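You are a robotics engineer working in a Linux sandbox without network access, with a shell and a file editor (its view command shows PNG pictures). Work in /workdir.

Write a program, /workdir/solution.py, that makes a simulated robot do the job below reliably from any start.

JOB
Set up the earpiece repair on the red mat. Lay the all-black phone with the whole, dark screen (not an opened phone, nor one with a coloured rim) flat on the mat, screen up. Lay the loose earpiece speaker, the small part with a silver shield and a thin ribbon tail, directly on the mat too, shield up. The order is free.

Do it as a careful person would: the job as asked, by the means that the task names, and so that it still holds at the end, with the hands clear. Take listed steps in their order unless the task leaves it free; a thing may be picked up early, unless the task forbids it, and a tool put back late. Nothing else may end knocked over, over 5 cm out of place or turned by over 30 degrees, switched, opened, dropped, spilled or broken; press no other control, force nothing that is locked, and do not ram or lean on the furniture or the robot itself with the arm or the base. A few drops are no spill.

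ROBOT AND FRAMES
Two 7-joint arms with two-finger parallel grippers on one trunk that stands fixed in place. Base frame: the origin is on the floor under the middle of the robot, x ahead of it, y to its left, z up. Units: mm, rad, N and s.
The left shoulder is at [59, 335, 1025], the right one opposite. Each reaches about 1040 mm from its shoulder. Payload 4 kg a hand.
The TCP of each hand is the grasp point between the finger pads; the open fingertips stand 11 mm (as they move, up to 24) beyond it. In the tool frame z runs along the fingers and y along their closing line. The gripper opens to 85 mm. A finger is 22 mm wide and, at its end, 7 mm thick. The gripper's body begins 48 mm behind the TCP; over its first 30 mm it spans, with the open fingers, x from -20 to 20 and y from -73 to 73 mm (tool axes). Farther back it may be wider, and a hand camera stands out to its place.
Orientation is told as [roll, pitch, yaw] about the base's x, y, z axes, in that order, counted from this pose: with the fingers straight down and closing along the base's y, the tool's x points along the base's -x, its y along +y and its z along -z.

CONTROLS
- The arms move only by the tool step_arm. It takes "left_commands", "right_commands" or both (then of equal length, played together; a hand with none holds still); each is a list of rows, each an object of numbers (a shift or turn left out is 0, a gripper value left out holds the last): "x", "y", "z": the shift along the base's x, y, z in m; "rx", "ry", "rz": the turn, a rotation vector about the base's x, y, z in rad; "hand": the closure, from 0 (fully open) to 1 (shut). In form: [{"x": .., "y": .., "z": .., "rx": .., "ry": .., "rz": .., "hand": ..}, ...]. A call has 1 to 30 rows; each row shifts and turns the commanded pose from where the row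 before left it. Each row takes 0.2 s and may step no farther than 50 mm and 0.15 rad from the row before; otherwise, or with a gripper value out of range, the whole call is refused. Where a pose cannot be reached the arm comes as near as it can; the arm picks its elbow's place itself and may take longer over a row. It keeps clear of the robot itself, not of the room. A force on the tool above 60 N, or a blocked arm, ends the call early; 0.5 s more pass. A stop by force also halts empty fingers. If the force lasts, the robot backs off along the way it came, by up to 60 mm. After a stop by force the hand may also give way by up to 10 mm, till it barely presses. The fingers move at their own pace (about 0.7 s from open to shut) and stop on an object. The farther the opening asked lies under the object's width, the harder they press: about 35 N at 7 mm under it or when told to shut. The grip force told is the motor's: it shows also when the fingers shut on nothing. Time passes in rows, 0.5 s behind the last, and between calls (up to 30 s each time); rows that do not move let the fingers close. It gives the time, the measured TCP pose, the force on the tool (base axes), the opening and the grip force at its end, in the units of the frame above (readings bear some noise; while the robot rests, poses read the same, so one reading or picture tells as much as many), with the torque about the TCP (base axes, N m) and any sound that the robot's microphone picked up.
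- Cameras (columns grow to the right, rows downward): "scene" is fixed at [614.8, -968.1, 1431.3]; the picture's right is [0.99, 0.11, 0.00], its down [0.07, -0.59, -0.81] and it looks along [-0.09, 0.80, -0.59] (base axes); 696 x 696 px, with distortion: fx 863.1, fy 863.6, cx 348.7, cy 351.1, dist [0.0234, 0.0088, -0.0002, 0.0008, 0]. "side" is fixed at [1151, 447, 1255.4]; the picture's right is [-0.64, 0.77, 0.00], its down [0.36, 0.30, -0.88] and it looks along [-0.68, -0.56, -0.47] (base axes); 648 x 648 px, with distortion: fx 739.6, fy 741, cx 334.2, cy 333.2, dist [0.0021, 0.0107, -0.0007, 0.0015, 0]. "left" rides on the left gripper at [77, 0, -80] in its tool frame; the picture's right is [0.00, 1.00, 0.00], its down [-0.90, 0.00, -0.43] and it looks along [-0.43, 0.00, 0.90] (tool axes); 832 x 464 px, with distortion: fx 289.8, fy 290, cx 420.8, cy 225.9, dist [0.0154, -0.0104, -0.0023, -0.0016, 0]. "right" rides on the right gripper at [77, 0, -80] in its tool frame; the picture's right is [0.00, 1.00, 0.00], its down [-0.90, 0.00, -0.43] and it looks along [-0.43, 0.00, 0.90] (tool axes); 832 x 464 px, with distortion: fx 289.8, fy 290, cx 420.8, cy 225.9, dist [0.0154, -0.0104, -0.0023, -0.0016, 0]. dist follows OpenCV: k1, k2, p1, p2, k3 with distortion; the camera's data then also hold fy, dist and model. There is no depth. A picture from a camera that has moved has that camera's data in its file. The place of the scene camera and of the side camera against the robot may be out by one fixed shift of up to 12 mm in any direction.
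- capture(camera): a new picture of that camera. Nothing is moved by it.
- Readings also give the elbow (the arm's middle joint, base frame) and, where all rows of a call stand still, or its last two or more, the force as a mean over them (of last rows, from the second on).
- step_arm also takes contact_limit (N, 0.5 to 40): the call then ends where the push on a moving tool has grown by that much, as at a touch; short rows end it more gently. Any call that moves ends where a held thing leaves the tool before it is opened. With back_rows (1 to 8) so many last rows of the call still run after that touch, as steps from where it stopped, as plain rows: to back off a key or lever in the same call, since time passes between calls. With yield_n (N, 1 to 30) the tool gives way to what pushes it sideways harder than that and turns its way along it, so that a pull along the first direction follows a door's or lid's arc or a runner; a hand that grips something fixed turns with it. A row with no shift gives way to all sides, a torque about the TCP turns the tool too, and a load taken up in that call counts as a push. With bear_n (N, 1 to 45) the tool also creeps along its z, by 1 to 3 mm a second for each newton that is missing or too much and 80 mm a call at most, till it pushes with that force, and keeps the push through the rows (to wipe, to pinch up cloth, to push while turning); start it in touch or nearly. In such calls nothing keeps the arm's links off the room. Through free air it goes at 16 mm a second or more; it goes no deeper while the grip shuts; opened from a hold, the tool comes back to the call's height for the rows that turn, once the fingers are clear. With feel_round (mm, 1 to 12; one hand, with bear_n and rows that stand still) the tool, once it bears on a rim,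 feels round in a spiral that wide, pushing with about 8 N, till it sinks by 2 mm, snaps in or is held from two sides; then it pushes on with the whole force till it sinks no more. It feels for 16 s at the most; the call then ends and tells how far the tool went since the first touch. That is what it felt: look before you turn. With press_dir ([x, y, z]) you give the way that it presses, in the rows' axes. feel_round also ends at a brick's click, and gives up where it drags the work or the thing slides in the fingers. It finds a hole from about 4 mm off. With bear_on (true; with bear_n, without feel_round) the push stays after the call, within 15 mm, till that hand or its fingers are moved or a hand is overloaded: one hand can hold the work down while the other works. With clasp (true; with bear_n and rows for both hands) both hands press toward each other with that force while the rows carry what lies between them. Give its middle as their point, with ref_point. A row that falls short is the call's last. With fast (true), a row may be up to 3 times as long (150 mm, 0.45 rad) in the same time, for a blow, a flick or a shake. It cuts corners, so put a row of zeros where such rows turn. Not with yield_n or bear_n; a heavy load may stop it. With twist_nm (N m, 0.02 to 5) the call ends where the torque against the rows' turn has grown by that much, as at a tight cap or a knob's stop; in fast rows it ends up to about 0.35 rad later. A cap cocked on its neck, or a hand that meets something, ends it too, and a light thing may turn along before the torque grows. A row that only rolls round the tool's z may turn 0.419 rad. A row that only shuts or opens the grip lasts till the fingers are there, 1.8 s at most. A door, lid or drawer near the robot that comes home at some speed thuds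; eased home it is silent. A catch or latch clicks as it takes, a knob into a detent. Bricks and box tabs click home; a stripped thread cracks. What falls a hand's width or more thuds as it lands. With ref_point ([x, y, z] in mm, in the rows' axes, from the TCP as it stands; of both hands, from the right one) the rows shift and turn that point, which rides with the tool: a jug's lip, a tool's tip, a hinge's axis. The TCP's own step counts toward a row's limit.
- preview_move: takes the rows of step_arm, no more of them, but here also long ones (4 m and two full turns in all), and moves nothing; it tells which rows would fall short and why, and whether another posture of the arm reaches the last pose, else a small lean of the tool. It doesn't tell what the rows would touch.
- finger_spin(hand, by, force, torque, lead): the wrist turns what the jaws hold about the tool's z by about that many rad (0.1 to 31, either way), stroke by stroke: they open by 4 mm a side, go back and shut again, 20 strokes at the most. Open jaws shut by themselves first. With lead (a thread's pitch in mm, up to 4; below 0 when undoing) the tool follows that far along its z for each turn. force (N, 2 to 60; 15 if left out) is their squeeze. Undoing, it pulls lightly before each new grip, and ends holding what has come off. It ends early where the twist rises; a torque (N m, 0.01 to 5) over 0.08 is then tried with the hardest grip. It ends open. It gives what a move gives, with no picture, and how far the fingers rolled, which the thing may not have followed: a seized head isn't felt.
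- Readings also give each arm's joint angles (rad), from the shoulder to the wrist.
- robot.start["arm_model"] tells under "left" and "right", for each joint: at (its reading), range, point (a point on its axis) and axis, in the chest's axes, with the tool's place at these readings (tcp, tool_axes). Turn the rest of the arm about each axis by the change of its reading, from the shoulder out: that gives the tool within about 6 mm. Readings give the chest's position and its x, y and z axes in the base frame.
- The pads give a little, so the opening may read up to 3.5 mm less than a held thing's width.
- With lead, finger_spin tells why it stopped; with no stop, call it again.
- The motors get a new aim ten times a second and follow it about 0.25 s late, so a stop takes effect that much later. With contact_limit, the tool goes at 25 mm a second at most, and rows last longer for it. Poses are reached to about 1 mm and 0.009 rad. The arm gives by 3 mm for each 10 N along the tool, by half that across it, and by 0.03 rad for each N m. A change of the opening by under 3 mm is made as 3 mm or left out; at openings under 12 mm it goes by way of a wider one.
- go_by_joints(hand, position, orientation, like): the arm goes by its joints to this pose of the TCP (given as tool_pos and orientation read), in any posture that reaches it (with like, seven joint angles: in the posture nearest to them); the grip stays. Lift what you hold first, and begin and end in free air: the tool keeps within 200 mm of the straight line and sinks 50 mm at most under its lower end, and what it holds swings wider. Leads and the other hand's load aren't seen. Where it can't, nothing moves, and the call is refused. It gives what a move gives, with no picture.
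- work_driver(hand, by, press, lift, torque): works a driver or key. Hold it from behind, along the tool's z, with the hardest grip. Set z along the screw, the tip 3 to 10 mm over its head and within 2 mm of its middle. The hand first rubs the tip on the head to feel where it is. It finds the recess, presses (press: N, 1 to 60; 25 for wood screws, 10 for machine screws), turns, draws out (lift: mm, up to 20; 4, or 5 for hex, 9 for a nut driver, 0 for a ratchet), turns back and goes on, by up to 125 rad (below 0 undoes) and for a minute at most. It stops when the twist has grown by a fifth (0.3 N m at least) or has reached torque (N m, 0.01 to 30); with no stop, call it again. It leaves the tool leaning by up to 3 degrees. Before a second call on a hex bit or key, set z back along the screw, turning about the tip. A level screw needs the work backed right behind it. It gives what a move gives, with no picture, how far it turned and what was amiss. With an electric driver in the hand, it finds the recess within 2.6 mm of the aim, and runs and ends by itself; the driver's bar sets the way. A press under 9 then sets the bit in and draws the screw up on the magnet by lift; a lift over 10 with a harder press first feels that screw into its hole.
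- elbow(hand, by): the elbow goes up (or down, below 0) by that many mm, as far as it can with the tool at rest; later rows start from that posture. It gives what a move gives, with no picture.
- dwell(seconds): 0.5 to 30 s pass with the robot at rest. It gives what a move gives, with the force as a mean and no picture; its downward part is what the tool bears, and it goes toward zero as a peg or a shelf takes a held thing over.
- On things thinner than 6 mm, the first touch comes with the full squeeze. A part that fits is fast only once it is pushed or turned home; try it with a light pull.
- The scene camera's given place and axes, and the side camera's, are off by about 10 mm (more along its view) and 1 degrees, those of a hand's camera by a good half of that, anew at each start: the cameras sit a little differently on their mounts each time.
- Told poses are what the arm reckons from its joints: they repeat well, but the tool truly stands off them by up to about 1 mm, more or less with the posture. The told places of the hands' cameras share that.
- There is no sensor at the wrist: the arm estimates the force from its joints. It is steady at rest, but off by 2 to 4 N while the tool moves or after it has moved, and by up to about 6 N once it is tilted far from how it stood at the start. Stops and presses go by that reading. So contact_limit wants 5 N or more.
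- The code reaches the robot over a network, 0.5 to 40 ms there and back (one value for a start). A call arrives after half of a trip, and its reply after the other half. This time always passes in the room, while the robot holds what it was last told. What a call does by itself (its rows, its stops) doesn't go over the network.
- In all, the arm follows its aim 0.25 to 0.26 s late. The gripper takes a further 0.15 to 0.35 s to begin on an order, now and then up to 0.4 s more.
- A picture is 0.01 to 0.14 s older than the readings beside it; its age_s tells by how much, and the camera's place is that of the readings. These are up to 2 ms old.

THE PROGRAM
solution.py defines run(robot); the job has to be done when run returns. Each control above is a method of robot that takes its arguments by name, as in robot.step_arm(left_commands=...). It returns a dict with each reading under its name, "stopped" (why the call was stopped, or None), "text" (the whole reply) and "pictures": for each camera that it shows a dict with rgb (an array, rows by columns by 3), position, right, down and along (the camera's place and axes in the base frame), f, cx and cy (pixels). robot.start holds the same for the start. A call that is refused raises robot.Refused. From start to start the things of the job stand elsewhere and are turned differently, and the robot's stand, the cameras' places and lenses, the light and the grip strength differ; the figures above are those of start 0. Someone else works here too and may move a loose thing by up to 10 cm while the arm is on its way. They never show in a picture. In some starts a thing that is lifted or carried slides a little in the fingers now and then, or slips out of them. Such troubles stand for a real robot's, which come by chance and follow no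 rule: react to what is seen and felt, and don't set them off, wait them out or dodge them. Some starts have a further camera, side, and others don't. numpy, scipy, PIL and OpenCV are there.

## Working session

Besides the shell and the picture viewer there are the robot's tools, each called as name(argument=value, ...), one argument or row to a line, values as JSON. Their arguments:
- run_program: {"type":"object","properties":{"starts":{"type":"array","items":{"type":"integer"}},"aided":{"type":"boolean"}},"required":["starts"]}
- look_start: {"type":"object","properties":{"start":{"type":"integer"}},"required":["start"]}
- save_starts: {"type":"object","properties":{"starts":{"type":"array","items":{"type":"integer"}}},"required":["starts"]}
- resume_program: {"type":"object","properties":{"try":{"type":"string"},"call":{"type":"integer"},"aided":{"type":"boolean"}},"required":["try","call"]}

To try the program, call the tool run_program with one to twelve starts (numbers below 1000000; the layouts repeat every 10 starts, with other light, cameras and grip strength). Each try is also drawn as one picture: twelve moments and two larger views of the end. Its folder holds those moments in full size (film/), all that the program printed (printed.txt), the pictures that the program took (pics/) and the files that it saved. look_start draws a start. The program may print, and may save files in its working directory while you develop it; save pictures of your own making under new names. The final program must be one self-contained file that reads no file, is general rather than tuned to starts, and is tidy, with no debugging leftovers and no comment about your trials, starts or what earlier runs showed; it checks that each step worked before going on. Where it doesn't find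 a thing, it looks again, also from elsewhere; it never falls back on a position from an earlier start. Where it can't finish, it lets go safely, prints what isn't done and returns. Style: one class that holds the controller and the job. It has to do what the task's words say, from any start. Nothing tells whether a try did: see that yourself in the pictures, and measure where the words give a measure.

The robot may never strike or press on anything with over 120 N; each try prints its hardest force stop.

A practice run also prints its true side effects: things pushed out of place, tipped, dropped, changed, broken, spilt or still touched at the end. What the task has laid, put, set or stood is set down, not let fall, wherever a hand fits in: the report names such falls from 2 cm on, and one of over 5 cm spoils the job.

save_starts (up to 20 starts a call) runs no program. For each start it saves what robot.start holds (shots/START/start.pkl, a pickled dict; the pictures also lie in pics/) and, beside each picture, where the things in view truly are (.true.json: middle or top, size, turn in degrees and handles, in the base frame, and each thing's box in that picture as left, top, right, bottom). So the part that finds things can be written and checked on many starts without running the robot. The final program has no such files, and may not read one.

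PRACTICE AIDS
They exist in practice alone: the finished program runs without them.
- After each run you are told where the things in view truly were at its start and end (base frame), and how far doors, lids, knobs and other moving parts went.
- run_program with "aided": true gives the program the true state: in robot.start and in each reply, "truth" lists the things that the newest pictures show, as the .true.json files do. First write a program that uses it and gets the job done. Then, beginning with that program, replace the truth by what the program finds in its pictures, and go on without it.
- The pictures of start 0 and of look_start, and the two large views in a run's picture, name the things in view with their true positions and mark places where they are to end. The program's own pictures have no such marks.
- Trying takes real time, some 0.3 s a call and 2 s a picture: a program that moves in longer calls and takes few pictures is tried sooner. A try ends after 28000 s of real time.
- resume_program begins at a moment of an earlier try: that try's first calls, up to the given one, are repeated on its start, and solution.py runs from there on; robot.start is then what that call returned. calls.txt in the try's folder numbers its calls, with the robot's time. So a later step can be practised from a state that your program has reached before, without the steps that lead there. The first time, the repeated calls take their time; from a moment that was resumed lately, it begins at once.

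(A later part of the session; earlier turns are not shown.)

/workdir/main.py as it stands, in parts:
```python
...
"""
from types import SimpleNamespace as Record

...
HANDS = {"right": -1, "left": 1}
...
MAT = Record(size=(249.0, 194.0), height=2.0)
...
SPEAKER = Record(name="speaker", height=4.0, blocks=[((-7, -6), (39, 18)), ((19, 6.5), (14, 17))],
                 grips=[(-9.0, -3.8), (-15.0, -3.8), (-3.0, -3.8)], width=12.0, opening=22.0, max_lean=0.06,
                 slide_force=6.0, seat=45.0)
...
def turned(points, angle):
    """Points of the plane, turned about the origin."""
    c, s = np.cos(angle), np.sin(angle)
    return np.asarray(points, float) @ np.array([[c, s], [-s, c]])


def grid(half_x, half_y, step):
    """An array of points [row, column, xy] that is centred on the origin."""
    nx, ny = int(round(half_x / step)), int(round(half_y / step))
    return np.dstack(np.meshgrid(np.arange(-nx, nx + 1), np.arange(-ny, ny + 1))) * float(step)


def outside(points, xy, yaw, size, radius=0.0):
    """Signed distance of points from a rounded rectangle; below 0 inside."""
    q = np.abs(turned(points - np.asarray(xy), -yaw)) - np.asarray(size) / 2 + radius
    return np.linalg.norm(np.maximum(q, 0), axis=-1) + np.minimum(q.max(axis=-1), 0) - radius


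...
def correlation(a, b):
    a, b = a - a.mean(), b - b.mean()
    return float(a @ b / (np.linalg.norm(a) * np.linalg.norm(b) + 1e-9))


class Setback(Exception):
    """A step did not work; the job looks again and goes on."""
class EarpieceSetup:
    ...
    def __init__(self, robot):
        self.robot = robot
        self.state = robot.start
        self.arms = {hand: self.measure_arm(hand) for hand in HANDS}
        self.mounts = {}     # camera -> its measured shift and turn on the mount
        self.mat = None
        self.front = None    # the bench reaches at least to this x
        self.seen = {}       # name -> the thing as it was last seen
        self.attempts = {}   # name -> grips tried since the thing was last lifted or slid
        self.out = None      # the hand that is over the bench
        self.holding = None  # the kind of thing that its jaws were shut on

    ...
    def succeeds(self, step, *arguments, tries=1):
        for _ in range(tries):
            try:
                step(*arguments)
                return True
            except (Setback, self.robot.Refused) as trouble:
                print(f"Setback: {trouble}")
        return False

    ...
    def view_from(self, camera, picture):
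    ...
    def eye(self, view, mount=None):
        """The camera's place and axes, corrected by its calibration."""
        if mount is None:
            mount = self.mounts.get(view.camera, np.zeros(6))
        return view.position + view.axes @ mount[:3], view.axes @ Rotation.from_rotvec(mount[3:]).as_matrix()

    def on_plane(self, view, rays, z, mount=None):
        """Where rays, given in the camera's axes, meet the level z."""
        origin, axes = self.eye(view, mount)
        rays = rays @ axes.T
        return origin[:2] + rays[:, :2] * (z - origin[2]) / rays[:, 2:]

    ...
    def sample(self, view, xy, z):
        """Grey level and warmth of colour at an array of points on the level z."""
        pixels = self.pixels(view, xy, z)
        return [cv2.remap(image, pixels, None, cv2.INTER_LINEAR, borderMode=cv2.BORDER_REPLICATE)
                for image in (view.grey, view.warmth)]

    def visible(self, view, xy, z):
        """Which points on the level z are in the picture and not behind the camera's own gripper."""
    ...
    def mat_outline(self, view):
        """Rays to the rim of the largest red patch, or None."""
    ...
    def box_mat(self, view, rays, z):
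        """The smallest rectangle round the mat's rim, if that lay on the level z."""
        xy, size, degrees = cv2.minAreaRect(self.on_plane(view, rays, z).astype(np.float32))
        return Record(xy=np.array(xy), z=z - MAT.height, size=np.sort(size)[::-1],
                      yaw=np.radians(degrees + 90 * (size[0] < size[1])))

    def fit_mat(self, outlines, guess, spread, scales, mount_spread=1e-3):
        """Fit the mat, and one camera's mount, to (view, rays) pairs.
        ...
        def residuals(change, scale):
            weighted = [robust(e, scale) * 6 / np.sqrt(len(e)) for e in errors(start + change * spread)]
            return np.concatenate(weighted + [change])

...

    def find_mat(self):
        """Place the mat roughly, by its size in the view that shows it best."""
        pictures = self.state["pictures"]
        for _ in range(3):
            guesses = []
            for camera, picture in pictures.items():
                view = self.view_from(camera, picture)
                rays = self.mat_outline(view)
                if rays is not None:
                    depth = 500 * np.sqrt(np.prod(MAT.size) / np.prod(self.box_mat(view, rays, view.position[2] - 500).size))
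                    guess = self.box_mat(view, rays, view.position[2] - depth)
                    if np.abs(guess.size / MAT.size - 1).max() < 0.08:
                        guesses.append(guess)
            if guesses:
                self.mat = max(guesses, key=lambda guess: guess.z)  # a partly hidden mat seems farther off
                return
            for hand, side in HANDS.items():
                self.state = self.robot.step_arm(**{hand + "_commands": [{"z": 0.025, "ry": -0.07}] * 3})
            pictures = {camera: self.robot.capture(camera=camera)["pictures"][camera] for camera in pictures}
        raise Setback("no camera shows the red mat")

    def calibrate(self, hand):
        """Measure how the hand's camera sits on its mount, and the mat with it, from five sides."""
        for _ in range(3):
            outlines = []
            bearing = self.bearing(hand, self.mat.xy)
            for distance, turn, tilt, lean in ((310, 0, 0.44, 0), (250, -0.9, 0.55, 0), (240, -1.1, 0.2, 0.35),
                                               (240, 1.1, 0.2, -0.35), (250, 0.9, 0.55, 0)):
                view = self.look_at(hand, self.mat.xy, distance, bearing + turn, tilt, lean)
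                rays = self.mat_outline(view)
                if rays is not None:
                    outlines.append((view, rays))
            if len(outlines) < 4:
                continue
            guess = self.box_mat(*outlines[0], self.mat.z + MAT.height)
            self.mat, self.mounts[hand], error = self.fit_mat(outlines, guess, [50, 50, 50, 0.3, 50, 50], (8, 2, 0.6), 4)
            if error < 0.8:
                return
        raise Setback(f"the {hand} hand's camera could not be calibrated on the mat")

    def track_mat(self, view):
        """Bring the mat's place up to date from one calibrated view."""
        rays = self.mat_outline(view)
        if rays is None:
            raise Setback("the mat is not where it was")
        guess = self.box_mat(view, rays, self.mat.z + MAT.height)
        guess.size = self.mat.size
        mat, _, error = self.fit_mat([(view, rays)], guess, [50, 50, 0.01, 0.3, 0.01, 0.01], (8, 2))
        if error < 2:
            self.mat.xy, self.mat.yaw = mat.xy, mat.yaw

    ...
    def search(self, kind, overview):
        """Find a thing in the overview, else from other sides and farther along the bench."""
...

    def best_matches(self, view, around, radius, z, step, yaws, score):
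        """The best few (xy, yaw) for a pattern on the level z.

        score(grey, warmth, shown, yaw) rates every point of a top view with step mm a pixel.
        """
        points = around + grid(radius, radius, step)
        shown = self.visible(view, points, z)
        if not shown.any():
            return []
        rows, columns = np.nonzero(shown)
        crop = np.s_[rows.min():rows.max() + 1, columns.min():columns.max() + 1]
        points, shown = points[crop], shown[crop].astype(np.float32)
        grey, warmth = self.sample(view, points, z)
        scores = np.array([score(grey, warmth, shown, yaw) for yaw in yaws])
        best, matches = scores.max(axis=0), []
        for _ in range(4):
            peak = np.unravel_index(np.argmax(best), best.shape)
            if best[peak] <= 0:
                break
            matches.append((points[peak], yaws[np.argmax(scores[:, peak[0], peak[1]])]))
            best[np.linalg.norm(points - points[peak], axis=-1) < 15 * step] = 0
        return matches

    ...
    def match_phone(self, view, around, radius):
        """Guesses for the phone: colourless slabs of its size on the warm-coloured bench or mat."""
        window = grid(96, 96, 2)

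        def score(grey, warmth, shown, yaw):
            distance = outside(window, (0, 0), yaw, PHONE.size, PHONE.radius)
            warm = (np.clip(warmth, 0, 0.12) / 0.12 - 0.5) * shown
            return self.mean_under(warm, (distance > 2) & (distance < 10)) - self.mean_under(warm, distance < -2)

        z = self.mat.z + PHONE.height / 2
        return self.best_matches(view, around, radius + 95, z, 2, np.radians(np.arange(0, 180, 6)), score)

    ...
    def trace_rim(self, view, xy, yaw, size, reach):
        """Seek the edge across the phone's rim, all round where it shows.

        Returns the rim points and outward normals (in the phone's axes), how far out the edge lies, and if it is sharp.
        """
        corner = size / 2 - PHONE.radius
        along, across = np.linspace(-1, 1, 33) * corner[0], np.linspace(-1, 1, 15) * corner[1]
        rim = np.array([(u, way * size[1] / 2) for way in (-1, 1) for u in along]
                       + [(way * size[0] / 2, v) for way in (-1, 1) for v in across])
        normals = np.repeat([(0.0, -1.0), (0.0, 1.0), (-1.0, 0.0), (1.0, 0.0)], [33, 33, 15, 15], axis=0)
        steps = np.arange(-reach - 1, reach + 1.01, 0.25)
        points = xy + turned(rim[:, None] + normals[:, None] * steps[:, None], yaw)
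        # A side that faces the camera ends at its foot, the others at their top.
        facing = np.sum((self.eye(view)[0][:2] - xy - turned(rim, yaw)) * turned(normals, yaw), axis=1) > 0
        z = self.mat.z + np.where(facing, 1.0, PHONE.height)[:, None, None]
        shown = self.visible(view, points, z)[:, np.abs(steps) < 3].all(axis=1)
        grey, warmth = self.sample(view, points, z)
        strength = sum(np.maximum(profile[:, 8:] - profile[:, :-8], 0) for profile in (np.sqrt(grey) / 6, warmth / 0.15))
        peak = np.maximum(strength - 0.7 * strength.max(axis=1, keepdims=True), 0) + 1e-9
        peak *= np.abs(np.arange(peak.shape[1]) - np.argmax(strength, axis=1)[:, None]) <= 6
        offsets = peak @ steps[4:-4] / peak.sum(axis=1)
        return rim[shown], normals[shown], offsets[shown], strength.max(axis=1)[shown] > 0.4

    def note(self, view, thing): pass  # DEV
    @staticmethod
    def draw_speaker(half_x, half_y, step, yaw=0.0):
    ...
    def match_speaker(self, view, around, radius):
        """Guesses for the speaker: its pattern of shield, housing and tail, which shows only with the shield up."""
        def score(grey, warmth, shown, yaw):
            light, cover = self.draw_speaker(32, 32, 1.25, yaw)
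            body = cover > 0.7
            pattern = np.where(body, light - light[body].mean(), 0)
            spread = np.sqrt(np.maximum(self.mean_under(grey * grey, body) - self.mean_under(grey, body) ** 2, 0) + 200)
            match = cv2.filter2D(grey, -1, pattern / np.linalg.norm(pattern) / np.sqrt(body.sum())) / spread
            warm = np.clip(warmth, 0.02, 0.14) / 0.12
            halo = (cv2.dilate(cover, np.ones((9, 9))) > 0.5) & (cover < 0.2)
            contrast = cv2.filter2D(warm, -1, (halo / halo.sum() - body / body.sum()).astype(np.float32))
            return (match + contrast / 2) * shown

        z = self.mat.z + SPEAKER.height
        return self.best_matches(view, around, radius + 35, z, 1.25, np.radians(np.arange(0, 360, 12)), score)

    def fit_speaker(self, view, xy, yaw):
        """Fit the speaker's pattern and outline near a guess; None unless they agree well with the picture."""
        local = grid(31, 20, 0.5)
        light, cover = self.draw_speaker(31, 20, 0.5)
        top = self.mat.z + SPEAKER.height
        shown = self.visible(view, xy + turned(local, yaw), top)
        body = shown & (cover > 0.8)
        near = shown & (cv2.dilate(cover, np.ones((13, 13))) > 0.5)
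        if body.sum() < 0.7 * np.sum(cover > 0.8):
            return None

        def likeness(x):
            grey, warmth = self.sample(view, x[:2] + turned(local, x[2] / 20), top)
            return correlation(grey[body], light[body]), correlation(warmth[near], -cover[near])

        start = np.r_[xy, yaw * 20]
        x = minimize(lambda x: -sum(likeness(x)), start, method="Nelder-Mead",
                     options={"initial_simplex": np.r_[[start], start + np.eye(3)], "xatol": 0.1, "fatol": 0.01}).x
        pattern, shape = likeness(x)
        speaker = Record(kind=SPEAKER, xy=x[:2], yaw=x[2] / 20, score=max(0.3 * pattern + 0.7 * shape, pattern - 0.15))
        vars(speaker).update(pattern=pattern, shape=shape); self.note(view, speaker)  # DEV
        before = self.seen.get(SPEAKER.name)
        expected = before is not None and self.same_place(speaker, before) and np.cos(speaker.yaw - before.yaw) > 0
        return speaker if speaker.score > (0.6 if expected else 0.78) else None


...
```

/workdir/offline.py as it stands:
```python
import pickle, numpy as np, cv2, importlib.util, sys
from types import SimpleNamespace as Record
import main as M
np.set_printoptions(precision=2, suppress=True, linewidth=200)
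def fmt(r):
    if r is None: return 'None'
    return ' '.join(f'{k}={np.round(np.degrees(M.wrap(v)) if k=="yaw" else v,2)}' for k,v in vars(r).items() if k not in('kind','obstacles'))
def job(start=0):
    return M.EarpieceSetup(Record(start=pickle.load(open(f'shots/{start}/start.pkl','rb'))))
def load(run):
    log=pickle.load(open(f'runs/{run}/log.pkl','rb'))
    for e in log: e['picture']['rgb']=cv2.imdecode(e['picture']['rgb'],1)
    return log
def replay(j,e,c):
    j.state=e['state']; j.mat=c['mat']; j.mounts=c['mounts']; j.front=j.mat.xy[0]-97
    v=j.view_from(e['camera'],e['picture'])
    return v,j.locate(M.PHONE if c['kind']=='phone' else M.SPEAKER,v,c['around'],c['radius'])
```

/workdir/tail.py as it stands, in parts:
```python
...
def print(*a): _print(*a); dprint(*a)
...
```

View /tmp/a.png

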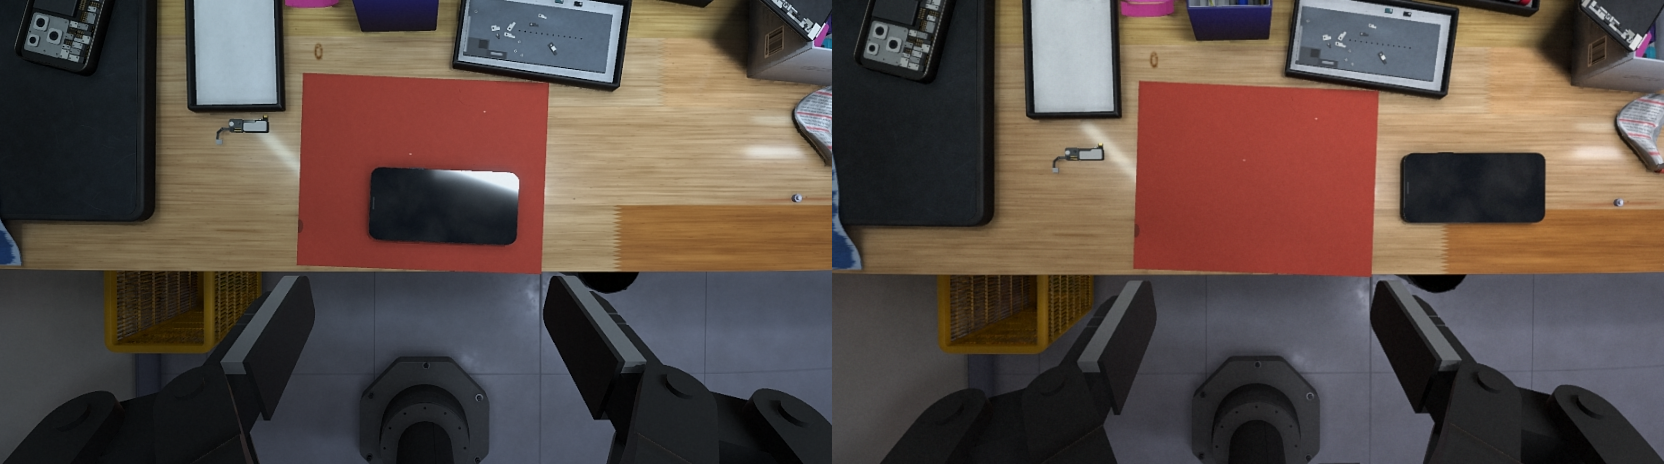

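```bash
cd /workdir && cat > t6.py <<'EOF'
# rank of the true speaker among coarse peaks, for several yaw steps
from offline import *
import time
j=job()
def peaks(view,around,radius,stepdeg,n=12):
    out={}
    def bm(view,around,radius,z,step,yaws,score):
        yaws=np.radians(np.arange(0,360,stepdeg))
        points = around + M.grid(radius, radius, step)
        shown = j.visible(view, points, z)
        rows, columns = np.nonzero(shown)
        crop = np.s_[rows.min():rows.max() + 1, columns.min():columns.max() + 1]
        points, shown = points[crop], shown[crop].astype(np.float32)
        grey, warmth = j.sample(view, points, z)
        scores = np.array([score(grey, warmth, shown, yaw) for yaw in yaws])
        best, matches = scores.max(axis=0), []
        for _ in range(n):
            peak = np.unravel_index(np.argmax(best), best.shape)
            matches.append((points[peak], yaws[np.argmax(scores[:, peak[0], peak[1]])],best[peak]))
            best[np.linalg.norm(points - points[peak], axis=-1) < 15 * step] = 0
        return matches
    j.best_matches=bm
    return j.match_speaker(view,around,radius)
for run in sys.argv[1:]:
    log=load(run)
    for n,e in enumerate(log):
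        for c in e['calls']:
            if c['kind']!='speaker' or c['radius']!=420: continue
            r=c['result']
            if r is None:
                r=[cc['result'] for ee in log[n+1:] for cc in ee['calls'] if cc['kind']=='speaker' and cc['result'] is not None][0]
            j.state=e['state']; j.mat=c['mat']; j.mounts=c['mounts']
            v=j.view_from(e['camera'],e['picture'])
            s=''
            for d in (12,6):
                m=peaks(v,c['around'],420,d)
                k=[i for i,p in enumerate(m) if np.linalg.norm(p[0]-r.xy)<6]
                s+=f' | {d}: rank {k[:1]} true {m[k[0]][2] if k else 0:.2f} other {max(p[2] for i,p in enumerate(m) if i not in k):.2f}'
            print(run,n,r.xy.round(),round(np.degrees(r.yaw)),s,flush=True)
EOF
python t6.py 010_start4 009_start5 009_start6 > /tmp/r1.txt & python t6.py 009_start7 009_start8 009_start9 010_start2 > /tmp/r2.txt; wait; cat /tmp/r1.txt /tmp/r2.txt
```

```text
010_start4 14 [716. 185.] 81  | 12: rank [0] true 1.16 other 1.07 | 6: rank [0] true 1.16 other 1.09
010_start4 18 [769. 198.] 90  | 12: rank [6] true 0.87 other 1.16 | 6: rank [1] true 1.02 other 1.16
010_start4 22 [792. 197.] 90  | 12: rank [3] true 0.90 other 1.16 | 6: rank [1] true 1.03 other 1.20
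010_start4 26 [790. 196.] 89  | 12: rank [5] true 0.88 other 1.08 | 6: rank [1] true 0.98 other 1.08
010_start4 30 [761. 201.] 91  | 12: rank [1] true 0.96 other 1.12 | 6: rank [1] true 1.06 other 1.18
010_start4 34 [797.  95.] 177  | 12: rank [0] true 1.26 other 1.22 | 6: rank [0] true 1.26 other 1.22
010_start4 37 [796.  95.] 177  | 12: rank [0] true 1.25 other 1.13 | 6: rank [0] true 1.25 other 1.13
010_start4 40 [748. 134.] 90  | 12: rank [1] true 1.02 other 1.13 | 6: rank [1] true 1.13 other 1.21
010_start4 45 [796.  96.] 178  | 12: rank [0] true 1.28 other 1.15 | 6: rank [0] true 1.28 other 1.15
010_start4 48 [796.  96.] 178  | 12: rank [0] true 1.27 other 1.10 | 6: rank [0] true 1.27 other 1.10
010_start4 51 [796.  96.] 178  | 12: rank [0] true 1.27 other 1.10 | 6: rank [0] true 1.27 other 1.10
010_start4 54 [764. 206.] 264  | 12: rank [0] true 1.18 other 1.15 | 6: rank [0] true 1.18 other 1.15
010_start4 57 [789. 205.] 264  | 12: rank [1] true 1.15 other 1.19 | 6: rank [1] true 1.15 other 1.19
010_start4 61 [798.  96.] -2  | 12: rank [0] true 1.32 other 1.17 | 6: rank [0] true 1.32 other 1.23
010_start4 64 [799.  96.] -1  | 12: rank [0] true 1.35 other 1.17 | 6: rank [0] true 1.35 other 1.17
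010_start4 67 [799.  96.] -1  | 12: rank [0] true 1.35 other 1.10 | 6: rank [0] true 1.35 other 1.10
010_start4 71 [799.  96.] -1  | 12: rank [0] true 1.35 other 1.02 | 6: rank [0] true 1.35 other 1.03
010_start4 74 [799.  99.] -2  | 12: rank [0] true 1.35 other 1.02 | 6: rank [0] true 1.35 other 1.02
010_start4 79 [799.  99.] -1  | 12: rank [0] true 1.36 other 1.18 | 6: rank [0] true 1.36 other 1.18
010_start4 82 [799.  99.] -1  | 12: rank [0] true 1.35 other 1.11 | 6: rank [0] true 1.35 other 1.11
010_start4 86 [800.  99.] -1  | 12: rank [0] true 1.35 other 0.99 | 6: rank [0] true 1.35 other 0.99
010_start4 89 [800.  98.] -1  | 12: rank [0] true 1.34 other 1.07 | 6: rank [0] true 1.34 other 1.07
010_start4 92 [800.  98.] -2  | 12: rank [0] true 1.36 other 1.07 | 6: rank [0] true 1.36 other 1.07
010_start4 96 [800.  98.] -2  | 12: rank [0] true 1.35 other 1.13 | 6: rank [0] true 1.35 other 1.13
009_start5 14 [661. 179.] 7  | 12: rank [0] true 1.19 other 1.17 | 6: rank [0] true 1.32 other 1.20
009_start5 18 [661. 179.] 8  | 12: rank [1] true 1.20 other 1.34 | 6: rank [1] true 1.32 other 1.34
009_start5 22 [664. 130.] 12  | 12: rank [0] true 1.30 other 0.90 | 6: rank [0] true 1.30 other 0.91
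009_start5 26 [666.  98.] -4  | 12: rank [0] true 1.25 other 0.91 | 6: rank [0] true 1.31 other 0.92
009_start6 14 [726. 207.] 321  | 12: rank [0] true 1.27 other 0.96 | 6: rank [0] true 1.27 other 0.97
009_start6 18 [726. 208.] 321  | 12: rank [0] true 1.27 other 0.93 | 6: rank [0] true 1.27 other 0.93
009_start6 23 [801.  91.] -2  | 12: rank [0] true 1.35 other 1.22 | 6: rank [0] true 1.35 other 1.22
009_start7 14 [743. 211.] 316  | 12: rank [0] true 1.26 other 1.03 | 6: rank [0] true 1.32 other 1.03
009_start7 18 [743. 211.] 316  | 12: rank [0] true 1.26 other 1.05 | 6: rank [0] true 1.33 other 1.05
009_start7 22 [764. 100.] -2  | 12: rank [0] true 1.27 other 1.27 | 6: rank [0] true 1.27 other 1.27
009_start8 14 [626. 198.] -3  | 12: rank [0] true 1.30 other 0.92 | 6: rank [0] true 1.30 other 0.95
009_start8 18 [626. 198.] -3  | 12: rank [0] true 1.29 other 0.92 | 6: rank [0] true 1.29 other 0.95
009_start8 23 [718. 209.] 352  | 12: rank [0] true 1.13 other 0.92 | 6: rank [0] true 1.20 other 0.93
009_start8 26 [710.  95.] -4  | 12: rank [0] true 1.25 other 0.93 | 6: rank [0] true 1.30 other 0.94
009_start9 14 [751. 186.] 344  | 12: rank [0] true 1.19 other 0.97 | 6: rank [0] true 1.21 other 0.97
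009_start9 18 [751. 186.] 344  | 12: rank [0] true 1.20 other 1.09 | 6: rank [0] true 1.23 other 1.09
009_start9 22 [744.  48.] -2  | 12: rank [0] true 1.35 other 1.12 | 6: rank [0] true 1.35 other 1.12
010_start2 14 [721. 201.] 245  | 12: rank [0] true 1.12 other 0.91 | 6: rank [0] true 1.25 other 0.93
010_start2 18 [777. 190.] 204  | 12: rank [0] true 1.19 other 0.95 | 6: rank [0] true 1.19 other 0.99
010_start2 23 [776. 193.] 204  | 12: rank [0] true 1.20 other 0.99 | 6: rank [0] true 1.20 other 0.99
010_start2 27 [799.  59.] 178  | 12: rank [0] true 1.29 other 0.94 | 6: rank [0] true 1.29 other 0.94
010_start2 30 [799.  59.] 178  | 12: rank [0] true 1.28 other 0.91 | 6: rank [0] true 1.28 other 0.94
010_start2 33 [799.  59.] 178  | 12: rank [0] true 1.28 other 0.93 | 6: rank [0] true 1.28 other 0.94
010_start2 36 [798.  59.] 178  | 12: rank [0] true 1.28 other 0.91 | 6: rank [0] true 1.28 other 0.94
010_start2 39 [799.  59.] 178  | 12: rank [0] true 1.28 other 0.91 | 6: rank [0] true 1.28 other 0.93
010_start2 42 [799.  59.] 178  | 12: rank [0] true 1.28 other 0.94 | 6: rank [0] true 1.28 other 0.94
010_start2 45 [799.  59.] 179  | 12: rank [0] true 1.30 other 1.11 | 6: rank [0] true 1.30 other 1.15
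010_start2 48 [799.  59.] 178  | 12: rank [0] true 1.30 other 1.11 | 6: rank [0] true 1.30 other 1.11
010_start2 52 [799.  59.] 178  | 12: rank [0] true 1.30 other 0.91 | 6: rank [0] true 1.30 other 0.93
010_start2 55 [798.  63.] 178  | 12: rank [0] true 1.30 other 0.92 | 6: rank [0] true 1.30 other 0.92
010_start2 60 [799.  63.] 178  | 12: rank [0] true 1.29 other 1.09 | 6: rank [0] true 1.29 other 1.09
010_start2 63 [799.  63.] 179  | 12: rank [0] true 1.29 other 0.96 | 6: rank [0] true 1.29 other 0.96
010_start2 67 [799.  63.] 178  | 12: rank [0] true 1.29 other 1.04 | 6: rank [0] true 1.29 other 1.04
010_start2 70 [799.  63.] 178  | 12: rank [0] true 1.29 other 0.92 | 6: rank [0] true 1.29 other 0.92
```

```bash
cd /workdir && python - <<'EOF'
import re,numpy as np
T=[];O=[]
for k in 'abc':
    for l in open(f'/tmp/new_{k}.txt'):
        h,t=l.split('|')
        m=re.search(r'pattern=(\S+) shape=(\S+)',h)
        if m: T.append((int(h.split()[2]),float(m.group(1)),float(m.group(2)),' '.join(h.split()[:2])))
for r in (420,280,130,15):
    a=[t for t in T if t[0]==r]
    print(r,len(a),'pattern',np.percentile([t[1] for t in a],[0,5,50]),'shape',np.percentile([t[2] for t in a],[0,5,50]))
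    print('   lowest shape',sorted(a,key=lambda t:t[2])[:4]); print('   lowest pat',sorted(a,key=lambda t:t[1])[:4])
EOF
```

```text
420 106 pattern [0.84   0.8925 0.96  ] shape [0.73 0.79 0.9 ]
   lowest shape [(420, 0.89, 0.73, '011_start9 49'), (420, 0.89, 0.74, '011_start1 48'), (420, 0.96, 0.75, '010_start4 57'), (420, 0.92, 0.77, '010_start4 40')]
   lowest pat [(420, 0.84, 0.79, '011_start1 38'), (420, 0.85, 0.79, '010_start4 22'), (420, 0.89, 0.85, '010_start4 30'), (420, 0.89, 0.88, '011_start1 17')]
280 5 pattern [0.93  0.932 0.94 ] shape [0.89  0.892 0.91 ]
   lowest shape [(280, 0.94, 0.89, '011_start9 50'), (280, 0.95, 0.9, '011_start1 49'), (280, 0.94, 0.91, '010_start4 19'), (280, 0.93, 0.91, '010_start4 41')]
   lowest pat [(280, 0.93, 0.91, '010_start4 41'), (280, 0.94, 0.91, '010_start4 19'), (280, 0.94, 0.92, '010_start4 27'), (280, 0.94, 0.89, '011_start9 50')]
130 148 pattern [0.87  0.88  0.955] shape [0.77 0.86 0.93]
   lowest shape [(130, 0.98, 0.77, '009_start8 19'), (130, 0.92, 0.77, '010_start2 16'), (130, 0.93, 0.78, '011_start1 76'), (130, 0.98, 0.81, '009_start6 19')]
   lowest pat [(130, 0.87, 0.82, '010_start4 28'), (130, 0.88, 0.89, '010_start2 29'), (130, 0.88, 0.9, '010_start2 32'), (130, 0.88, 0.89, '010_start2 35')]
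15 22 pattern [0.45   0.5805 0.815 ] shape [0.9    0.9005 0.925 ]
   lowest shape [(15, 0.9, 0.9, '010_start2 26'), (15, 0.92, 0.9, '011_start1 88'), (15, 0.93, 0.91, '010_start4 60'), (15, 0.7, 0.91, '011_start9 89')]
   lowest pat [(15, 0.45, 0.96, '011_start1 65'), (15, 0.58, 0.95, '011_start9 45'), (15, 0.59, 0.96, '009_start9 21'), (15, 0.59, 0.93, '011_start9 32')]
```

```bash
cd /workdir && python - <<'EOF'
s=open('main.py').read()
s=s.replace("""    def best_matches(self, view, around, radius, z, step, yaws, score):
        \"\"\"The best few (xy, yaw) for a pattern on the level z.
""","""    def best_matches(self, view, around, radius, z, step, period, score):
        \"\"\"The best few (xy, yaw) for a pattern on the level z that repeats after a turn by period.
""")
s=s.replace("""        scores = np.array([score(grey, warmth, shown, yaw) for yaw in yaws])
        best, matches = scores.max(axis=0), []
        for _ in range(4):""","""        yaws = np.arange(0, period, 0.105)
        scores = np.array([score(grey, warmth, shown, yaw) for yaw in yaws])
        best, matches = scores.max(axis=0), []
        for _ in range(5):""")
s=s.replace("z, 2, np.radians(np.arange(0, 180, 6)), score)","z, 2, np.pi, score)")
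s=s.replace("z, 1.25, np.radians(np.arange(0, 360, 12)), score)","z, 1.25, 2 * np.pi, score)")
s=s.replace("""        vars(speaker).update(pattern=pattern, shape=shape);""","""        g=self.sample(view, x[:2] + turned(local, x[2] / 20), top)[0][near]; A=np.c_[(light*cover)[near],cover[near],np.ones(near.sum())]; vars(speaker).update(R=correlation(A@np.linalg.lstsq(A,g,rcond=None)[0],g))  # DEV
        vars(speaker).update(pattern=pattern, shape=shape);""")
open('main.py','w').write(s)
EOF
cat > t7.py <<'EOF'
from offline import *
j=job(); notes=[]; j.note=lambda v,t:notes.append(t)
rows=[]
for run in sys.argv[2:]:
    log=load(run)
    for n,e in enumerate(log):
        for c in e['calls']:
            if c['kind']!='speaker': continue
            notes.clear(); v,r=replay(j,e,c)
            for t in notes:
                true=r is not None and np.linalg.norm(t.xy-r.xy)<1
                if true or r is None or np.linalg.norm(t.xy-r.xy)>4:
                    rows.append((run,n,c['radius'],true,t.pattern,t.shape,t.R,*t.xy))
            if r is None: print(run,n,c['radius'],'none')
pickle.dump(rows,open(sys.argv[1],'wb'))
EOF
python t7.py /tmp/r1.pkl 010_start4 009_start5 009_start6 011_start1 & python t7.py /tmp/r2.pkl 009_start7 009_start8 009_start9 010_start2 011_start9; wait
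python - <<'EOF'
import pickle,numpy as np
R=pickle.load(open('/tmp/r1.pkl','rb'))+pickle.load(open('/tmp/r2.pkl','rb'))
T=[r for r in R if r[3]];O=[r for r in R if not r[3]]
for rad in (420,280,130,15):
    a=np.array([r[4:7] for r in T if r[2]==rad]); print(rad,len(a),np.percentile(a,[0,10,50],axis=0).T.round(2).tolist())
f=lambda r:(r[0],r[1],r[2],*np.round(r[4:7],2).tolist(),*np.round(r[7:]).tolist())
print('by pattern'); [print(f(r)) for r in sorted(O,key=lambda r:-r[4])[:8]]
print('by min(pattern,R)'); [print(f(r)) for r in sorted(O,key=lambda r:-min(r[4],r[6]))[:8]]
print('by mix'); [print(f(r)) for r in sorted(O,key=lambda r:-(.3*r[4]+.7*r[5]))[:8]]
EOF
```

```text
011_start1 77 130 none
011_start1 78 15 none
420 108 [[0.84, 0.91, 0.96], [0.73, 0.82, 0.9], [0.57, 0.78, 0.94]]
280 5 [[0.93, 0.93, 0.94], [0.89, 0.89, 0.91], [0.85, 0.85, 0.86]]
130 148 [[0.88, 0.91, 0.96], [0.77, 0.89, 0.93], [0.72, 0.84, 0.91]]
15 24 [[0.45, 0.53, 0.81], [0.9, 0.92, 0.93], [0.47, 0.48, 0.64]]
by pattern
('010_start4', 26, 420, 0.91, 0.33, 0.74, 922.0, -184.0)
('011_start1', 77, 130, 0.89, 0.72, 0.66, 725.0, 212.0)
('010_start4', 47, 130, 0.86, 0.19, 0.64, 812.0, 236.0)
('011_start1', 74, 130, 0.85, 0.34, 0.64, 795.0, 243.0)
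('010_start2', 36, 420, 0.85, 0.27, 0.69, 964.0, -178.0)
('011_start1', 38, 420, 0.85, 0.3, 0.66, 738.0, 134.0)
('011_start9', 14, 420, 0.85, 0.27, 0.61, 814.0, 187.0)
('010_start4', 71, 420, 0.85, 0.26, 0.61, 815.0, 235.0)
by min(pattern,R)
('010_start4', 40, 420, 0.79, 0.45, 0.82, 755.0, 107.0)
('011_start9', 97, 420, 0.79, 0.44, 0.82, 782.0, 58.0)
('011_start9', 100, 420, 0.78, 0.45, 0.82, 782.0, 58.0)
('011_start1', 42, 420, 0.78, 0.44, 0.82, 726.0, 109.0)
('011_start1', 25, 420, 0.78, 0.45, 0.83, 728.0, 108.0)
('010_start2', 45, 420, 0.78, 0.44, 0.83, 828.0, 64.0)
('011_start1', 45, 420, 0.78, 0.45, 0.82, 726.0, 109.0)
('011_start1', 82, 420, 0.78, 0.45, 0.82, 730.0, 108.0)
by mix
('011_start1', 77, 130, 0.89, 0.72, 0.66, 725.0, 212.0)
('010_start4', 42, 130, 0.72, 0.69, 0.58, 823.0, 166.0)
('011_start1', 68, 130, 0.84, 0.51, 0.69, 772.0, 157.0)
('009_start6', 20, 130, 0.68, 0.55, 0.55, 872.0, 197.0)
('010_start4', 58, 130, 0.69, 0.53, 0.51, 821.0, 163.0)
('010_start4', 31, 130, 0.71, 0.52, 0.53, 822.0, 163.0)
('011_start1', 87, 130, 0.69, 0.53, 0.52, 773.0, 164.0)
('009_start8', 20, 130, 0.73, 0.51, 0.67, 721.0, 149.0)
```

```bash
cd /workdir && python - <<'EOF'
s=open('main.py').read()
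a=s.index("        pattern, shape = likeness(x)\n")
b=s.index("        before = self.seen.get(SPEAKER.name)\n")
s=s[:a]+'''        xy, yaw, (pattern, shape) = x[:2], x[2] / 20, likeness(x)
        # On a colourless ground the outline shows in the grey levels alone.
        grey = self.sample(view, xy + turned(local, yaw), top)[0][near]
        drawing = np.dstack([light * cover, cover, 1 - cover])[near]
        grey_shape = correlation(drawing @ np.linalg.lstsq(drawing, grey, rcond=None)[0], grey)
        score = max(0.3 * pattern + 0.7 * shape, min(pattern, grey_shape) - 0.1)
        speaker = Record(kind=SPEAKER, xy=xy, yaw=yaw, score=score)
        vars(speaker).update(pattern=pattern, shape=shape, R=grey_shape); self.note(view, speaker)  # DEV
'''+s[b:]
s=s.replace("return speaker if speaker.score > (0.6 if expected else 0.78) else None","return speaker if score > (0.6 if expected else 0.78) else None")
s=s.replace("np.cos(speaker.yaw - before.yaw) > 0","np.cos(yaw - before.yaw) > 0")

# find_mat tidy
a=s.index("    def find_mat(self):")
b=s.index("    def calibrate(self, hand):")
s=s[:a]+'''    def guess_mat(self, view):
        """The mat, placed roughly by how large it shows in one view; None unless the whole of it shows."""
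        rays = self.mat_outline(view)
        if rays is None:
            return None
        size_at_500 = self.box_mat(view, rays, view.position[2] - 500).size
        depth = 500 * np.sqrt(np.prod(MAT.size) / np.prod(size_at_500))
        guess = self.box_mat(view, rays, view.position[2] - depth)
        return guess if np.abs(guess.size / MAT.size - 1).max() < 0.08 else None

    def find_mat(self):
        """Place the mat roughly from the view that shows it best; failing that, raise the hands and look again."""
        pictures = self.robot.start["pictures"]
        for _ in range(3):
            guesses = [self.guess_mat(self.view_from(camera, picture)) for camera, picture in pictures.items()]
            if any(guesses):
                self.mat = max(filter(None, guesses), key=lambda guess: guess.z)  # partly hidden, it seems farther off
                return
            for hand in HANDS:
                self.state = self.robot.step_arm(**{hand + "_commands": [{"z": 0.025, "ry": -0.07}] * 3})
            pictures = {camera: self.robot.capture(camera=camera)["pictures"][camera] for camera in pictures}
        raise Setback("no camera shows the red mat")

'''+s[b:]
s=s.replace('''            self.mat, self.mounts[hand], error = self.fit_mat(outlines, guess, [50, 50, 50, 0.3, 50, 50], (8, 2, 0.6), 4)
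''','''            spread = [50, 50, 50, 0.3, 50, 50]
            self.mat, self.mounts[hand], error = self.fit_mat(outlines, guess, spread, (8, 2, 0.6), mount_spread=4)
''')
s=s.replace('''        strength = sum(np.maximum(profile[:, 8:] - profile[:, :-8], 0) for profile in (np.sqrt(grey) / 6, warmth / 0.15))
''','''        profiles = np.array([np.sqrt(grey) / 6, warmth / 0.15])
        strength = np.maximum(profiles[..., 8:] - profiles[..., :-8], 0).sum(axis=0)
''')
s=s.replace('''    def note(self, view, thing): pass  # DEV
''','''    def note(self, view, thing): pass  # DEV
''')
s=s.replace('''            except (Setback, self.robot.Refused) as trouble:''','''            except (Setback, self.robot.Refused, ValueError) as trouble:  # ValueError: a fit to a useless picture''')
open('main.py','w').write(s)
EOF
awk 'length>120 && !/# DEV/ {print FILENAME": "FNR": "length}' main.py; python -m pyflakes main.py 2>&1 | head; python -m pycodestyle --max-line-length=120 main.py 2>&1 | head; grep -n "def fit_mat" -A28 main.py
```

```text
python3.13: No module named pyflakes
python3.13: No module named pycodestyle
627:    def fit_mat(self, outlines, guess, spread, scales, mount_spread=1e-3):
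628-        """Fit the mat, and one camera's mount, to (view, rays) pairs.
629-
630-        spread says how far the mat's x, y, z, yaw and sides may be from the guess.
631-        Returns the mat, the mount and the worst view's median error.
632-        """
633-        mount = self.mounts.get(outlines[0][0].camera, np.zeros(6)) if mount_spread > 1 else np.zeros(6)
634-        start = np.r_[guess.xy, guess.z, guess.yaw, guess.size, mount]
635-        spread = np.r_[spread, np.full(3, mount_spread), np.full(3, mount_spread / 400)]
636-
637-        def errors(x):
638-            return [outside(self.on_plane(view, rays, x[2] + MAT.height, x[6:] if mount_spread > 1 else None),
639-                            x[:2], x[3], x[4:6]) for view, rays in outlines]
640-
641-        def residuals(change, scale):
642-            weighted = [robust(e, scale) * 6 / np.sqrt(len(e)) for e in errors(start + change * spread)]
643-            return np.concatenate(weighted + [change])
644-
645-        change = np.zeros(12)
646-        for scale in scales:
647-            change = least_squares(residuals, change, args=(scale,), max_nfev=30).x
648-        x = start + change * spread
649-        return Record(xy=x[:2], z=x[2], yaw=x[3], size=x[4:6]), x[6:], max(np.median(np.abs(e)) for e in errors(x))
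650-
651-    def guess_mat(self, view):
652-        """The mat, placed roughly by how large it shows in one view; None unless the whole of it shows."""
653-        rays = self.mat_outline(view)
654-        if rays is None:
655-            return None
```

```bash
cd /workdir && python - <<'EOF'
s=open('main.py').read()
a=s.index("    def fit_mat(self")
b=s.index("        def residuals(change, scale):")
s=s[:a]+'''    def fit_mat(self, outlines, guess, spreads, scales):
        """Fit the mat, and the mount of the camera that saw it, to (view, rays) pairs.

        spreads say how far the mat's middle, height, yaw and size, and the mount's shift and turn, may change;
        scales are the errors, coarse to fine, beyond which a rim point hardly counts.
        Returns the mat, the mount and the worst view's median error.
        """
        start = np.r_[guess.xy, guess.z, guess.yaw, guess.size, self.mounts[outlines[0][0].camera]]
        spread = np.repeat(spreads, [2, 1, 1, 2, 3, 3])

        def errors(x):
            return [outside(self.on_plane(view, rays, x[2] + MAT.height, x[6:]), x[:2], x[3], x[4:6])
                    for view, rays in outlines]

'''+s[b:]
s=s.replace('''            spread = [50, 50, 50, 0.3, 50, 50]
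            self.mat, self.mounts[hand], error = self.fit_mat(outlines, guess, spread, (8, 2, 0.6), mount_spread=4)
''','''            spreads = (50, 50, 0.3, 50, 4, 0.01)
            self.mat, self.mounts[hand], error = self.fit_mat(outlines, guess, spreads, scales=(8, 2, 0.6))
''')
s=s.replace("self.fit_mat([(view, rays)], guess, [50, 50, 0.01, 0.3, 0.01, 0.01], (8, 2))","self.fit_mat([(view, rays)], guess, spreads=(50, 0, 0.3, 0, 0, 0), scales=(8, 2))")
s=s.replace('''        self.mounts = {}     # camera -> its measured shift and turn on the mount
''','''        self.mounts = defaultdict(lambda: np.zeros(6))  # camera -> its measured shift and turn on the mount
''')
s=s.replace("mount = self.mounts.get(view.camera, np.zeros(6))","mount = self.mounts[view.camera]")
s=s.replace("from types import SimpleNamespace as Record","from collections import defaultdict\nfrom types import SimpleNamespace as Record")
open('main.py','w').write(s)
EOF
sed -i "s/j.mounts=c\['mounts'\]/j.mounts.clear(); j.mounts.update(c['mounts'])/" offline.py
grep -v '# DEV' main.py > clean.py; grep -n "DEV" main.py | cut -c1-80; grep -n -B3 -A3 "def draw_speaker" clean.py; awk 'length>120' clean.py
cat > t8.py <<'EOF'
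from offline import *
for k in range(20):
    j=job(k); j.find_mat(); print(k,fmt(j.mat))
# calibration replay
log=load('009_start8'); j=job(8); j.find_mat()
it=iter([e for e in log if not e['calls'] and e['mat'] is not None])
def look_at(*a,**k):
    e=next(it); j.state=e['state']; return j.view_from(e['camera'],e['picture'])
j.look_at=look_at
for h in ('left','right'): j.calibrate(h); print(h,j.mounts[h][:3],np.degrees(j.mounts[h][3:]),fmt(j.mat))
e=log[14]; j.state=e['state']; j.track_mat(j.view_from(e['camera'],e['picture'])); print(fmt(j.mat), fmt(e['calls'][0]['mat']))
EOF
python t8.py; grep "cal \|rough" runs/009_start8/dev.txt
```

```text
811:        vars(phone).update(size=size, ends=ends, sides=sides, dark=dark, pla
839:    def note(self, view, thing): pass  # DEV
892:        vars(speaker).update(pattern=pattern, shape=shape, R=grey_shape); se
836-        return rim[shown], normals[shown], offsets[shown], strength.max(axis=1)[shown] > 0.4
837-
838-    @staticmethod
839:    def draw_speaker(half_x, half_y, step, yaw=0.0):
840-        """The speaker's grey levels and its cover (0 to 1) on a grid, softened as in a picture."""
841-        rows, columns = grid(half_x, half_y, step).shape[:2]
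842-        canvas = np.zeros((rows * 5, columns * 5, 2), np.float32)
0 xy=[743.93   9.31] z=752.18 size=[247.68 195.04] yaw=87.72
1 xy=[692.36  10.06] z=756.38 size=[248.29 194.55] yaw=88.02
2 xy=[797.05  14.43] z=753.94 size=[252.23 191.51] yaw=87.8
3 xy=[784.49  22.82] z=751.12 size=[254.26 189.98] yaw=87.03
4 xy=[747.08  19.77] z=752.7 size=[247.04 195.54] yaw=87.83
5 xy=[699.12  16.49] z=754.12 size=[247.94 194.83] yaw=87.58
6 xy=[817.    14.13] z=741.62 size=[247.73 194.99] yaw=88.1
7 xy=[798.9   23.03] z=765.59 size=[251.19 192.31] yaw=88.41
8 xy=[698.26   9.07] z=748.02 size=[247.39 195.26] yaw=87.99
9 xy=[740.75 -39.93] z=760.06 size=[248.11 194.69] yaw=87.7
10 xy=[744.96  15.75] z=753.33 size=[248.08 194.72] yaw=87.03
11 xy=[702.1   17.43] z=746.92 size=[248.47 194.42] yaw=88.01
12 xy=[806.81  -4.58] z=749.19 size=[247.88 194.88] yaw=88.53
13 xy=[791.48  16.39] z=753.88 size=[251.13 192.35] yaw=87.89
14 xy=[743.17   4.01] z=752.83 size=[247.26 195.36] yaw=87.35
15 xy=[696.62  14.3 ] z=753.63 size=[248.53 194.37] yaw=87.95
16 xy=[787.87   5.28] z=742.69 size=[247.41 195.24] yaw=88.5
17 xy=[805.9   18.93] z=746.91 size=[247.31 195.32] yaw=87.69
18 xy=[687.13  11.79] z=754.29 size=[250.38 192.93] yaw=87.78
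19 xy=[749.16 -42.01] z=754.22 size=[250.14 193.12] yaw=87.97
left [-1.02  1.68 -2.58] [ 0.51 -0.21  0.37] xy=[698.7   14.24] z=749.35 yaw=87.42 size=[245.28 191.16]
right [5.08 2.46 0.46] [0.25 0.07 0.54] xy=[698.27  15.07] z=748.7 yaw=87.6 size=[248.37 192.92]
xy=[698.26  14.47] z=748.7 yaw=87.68 size=[248.37 192.92] xy=[698.26  14.47] z=748.7 yaw=87.68 size=[248.37 192.92]
  rough mat xy=[698.26   9.07] z=748.02 size=[247.39 195.26] yaw=87.99
  cal left [-1.02  1.68 -2.58] [ 0.51 -0.21  0.37] xy=[698.7   14.24] z=749.35 yaw=87.42 size=[245.28 191.16]
  cal right [5.08 2.46 0.46] [0.25 0.07 0.54] xy=[698.27  15.07] z=748.7 yaw=87.6 size=[248.37 192.92]
```

```bash
cd /workdir && cp clean.py solution.py && python -c "import solution"
```

```text
(no output)
```

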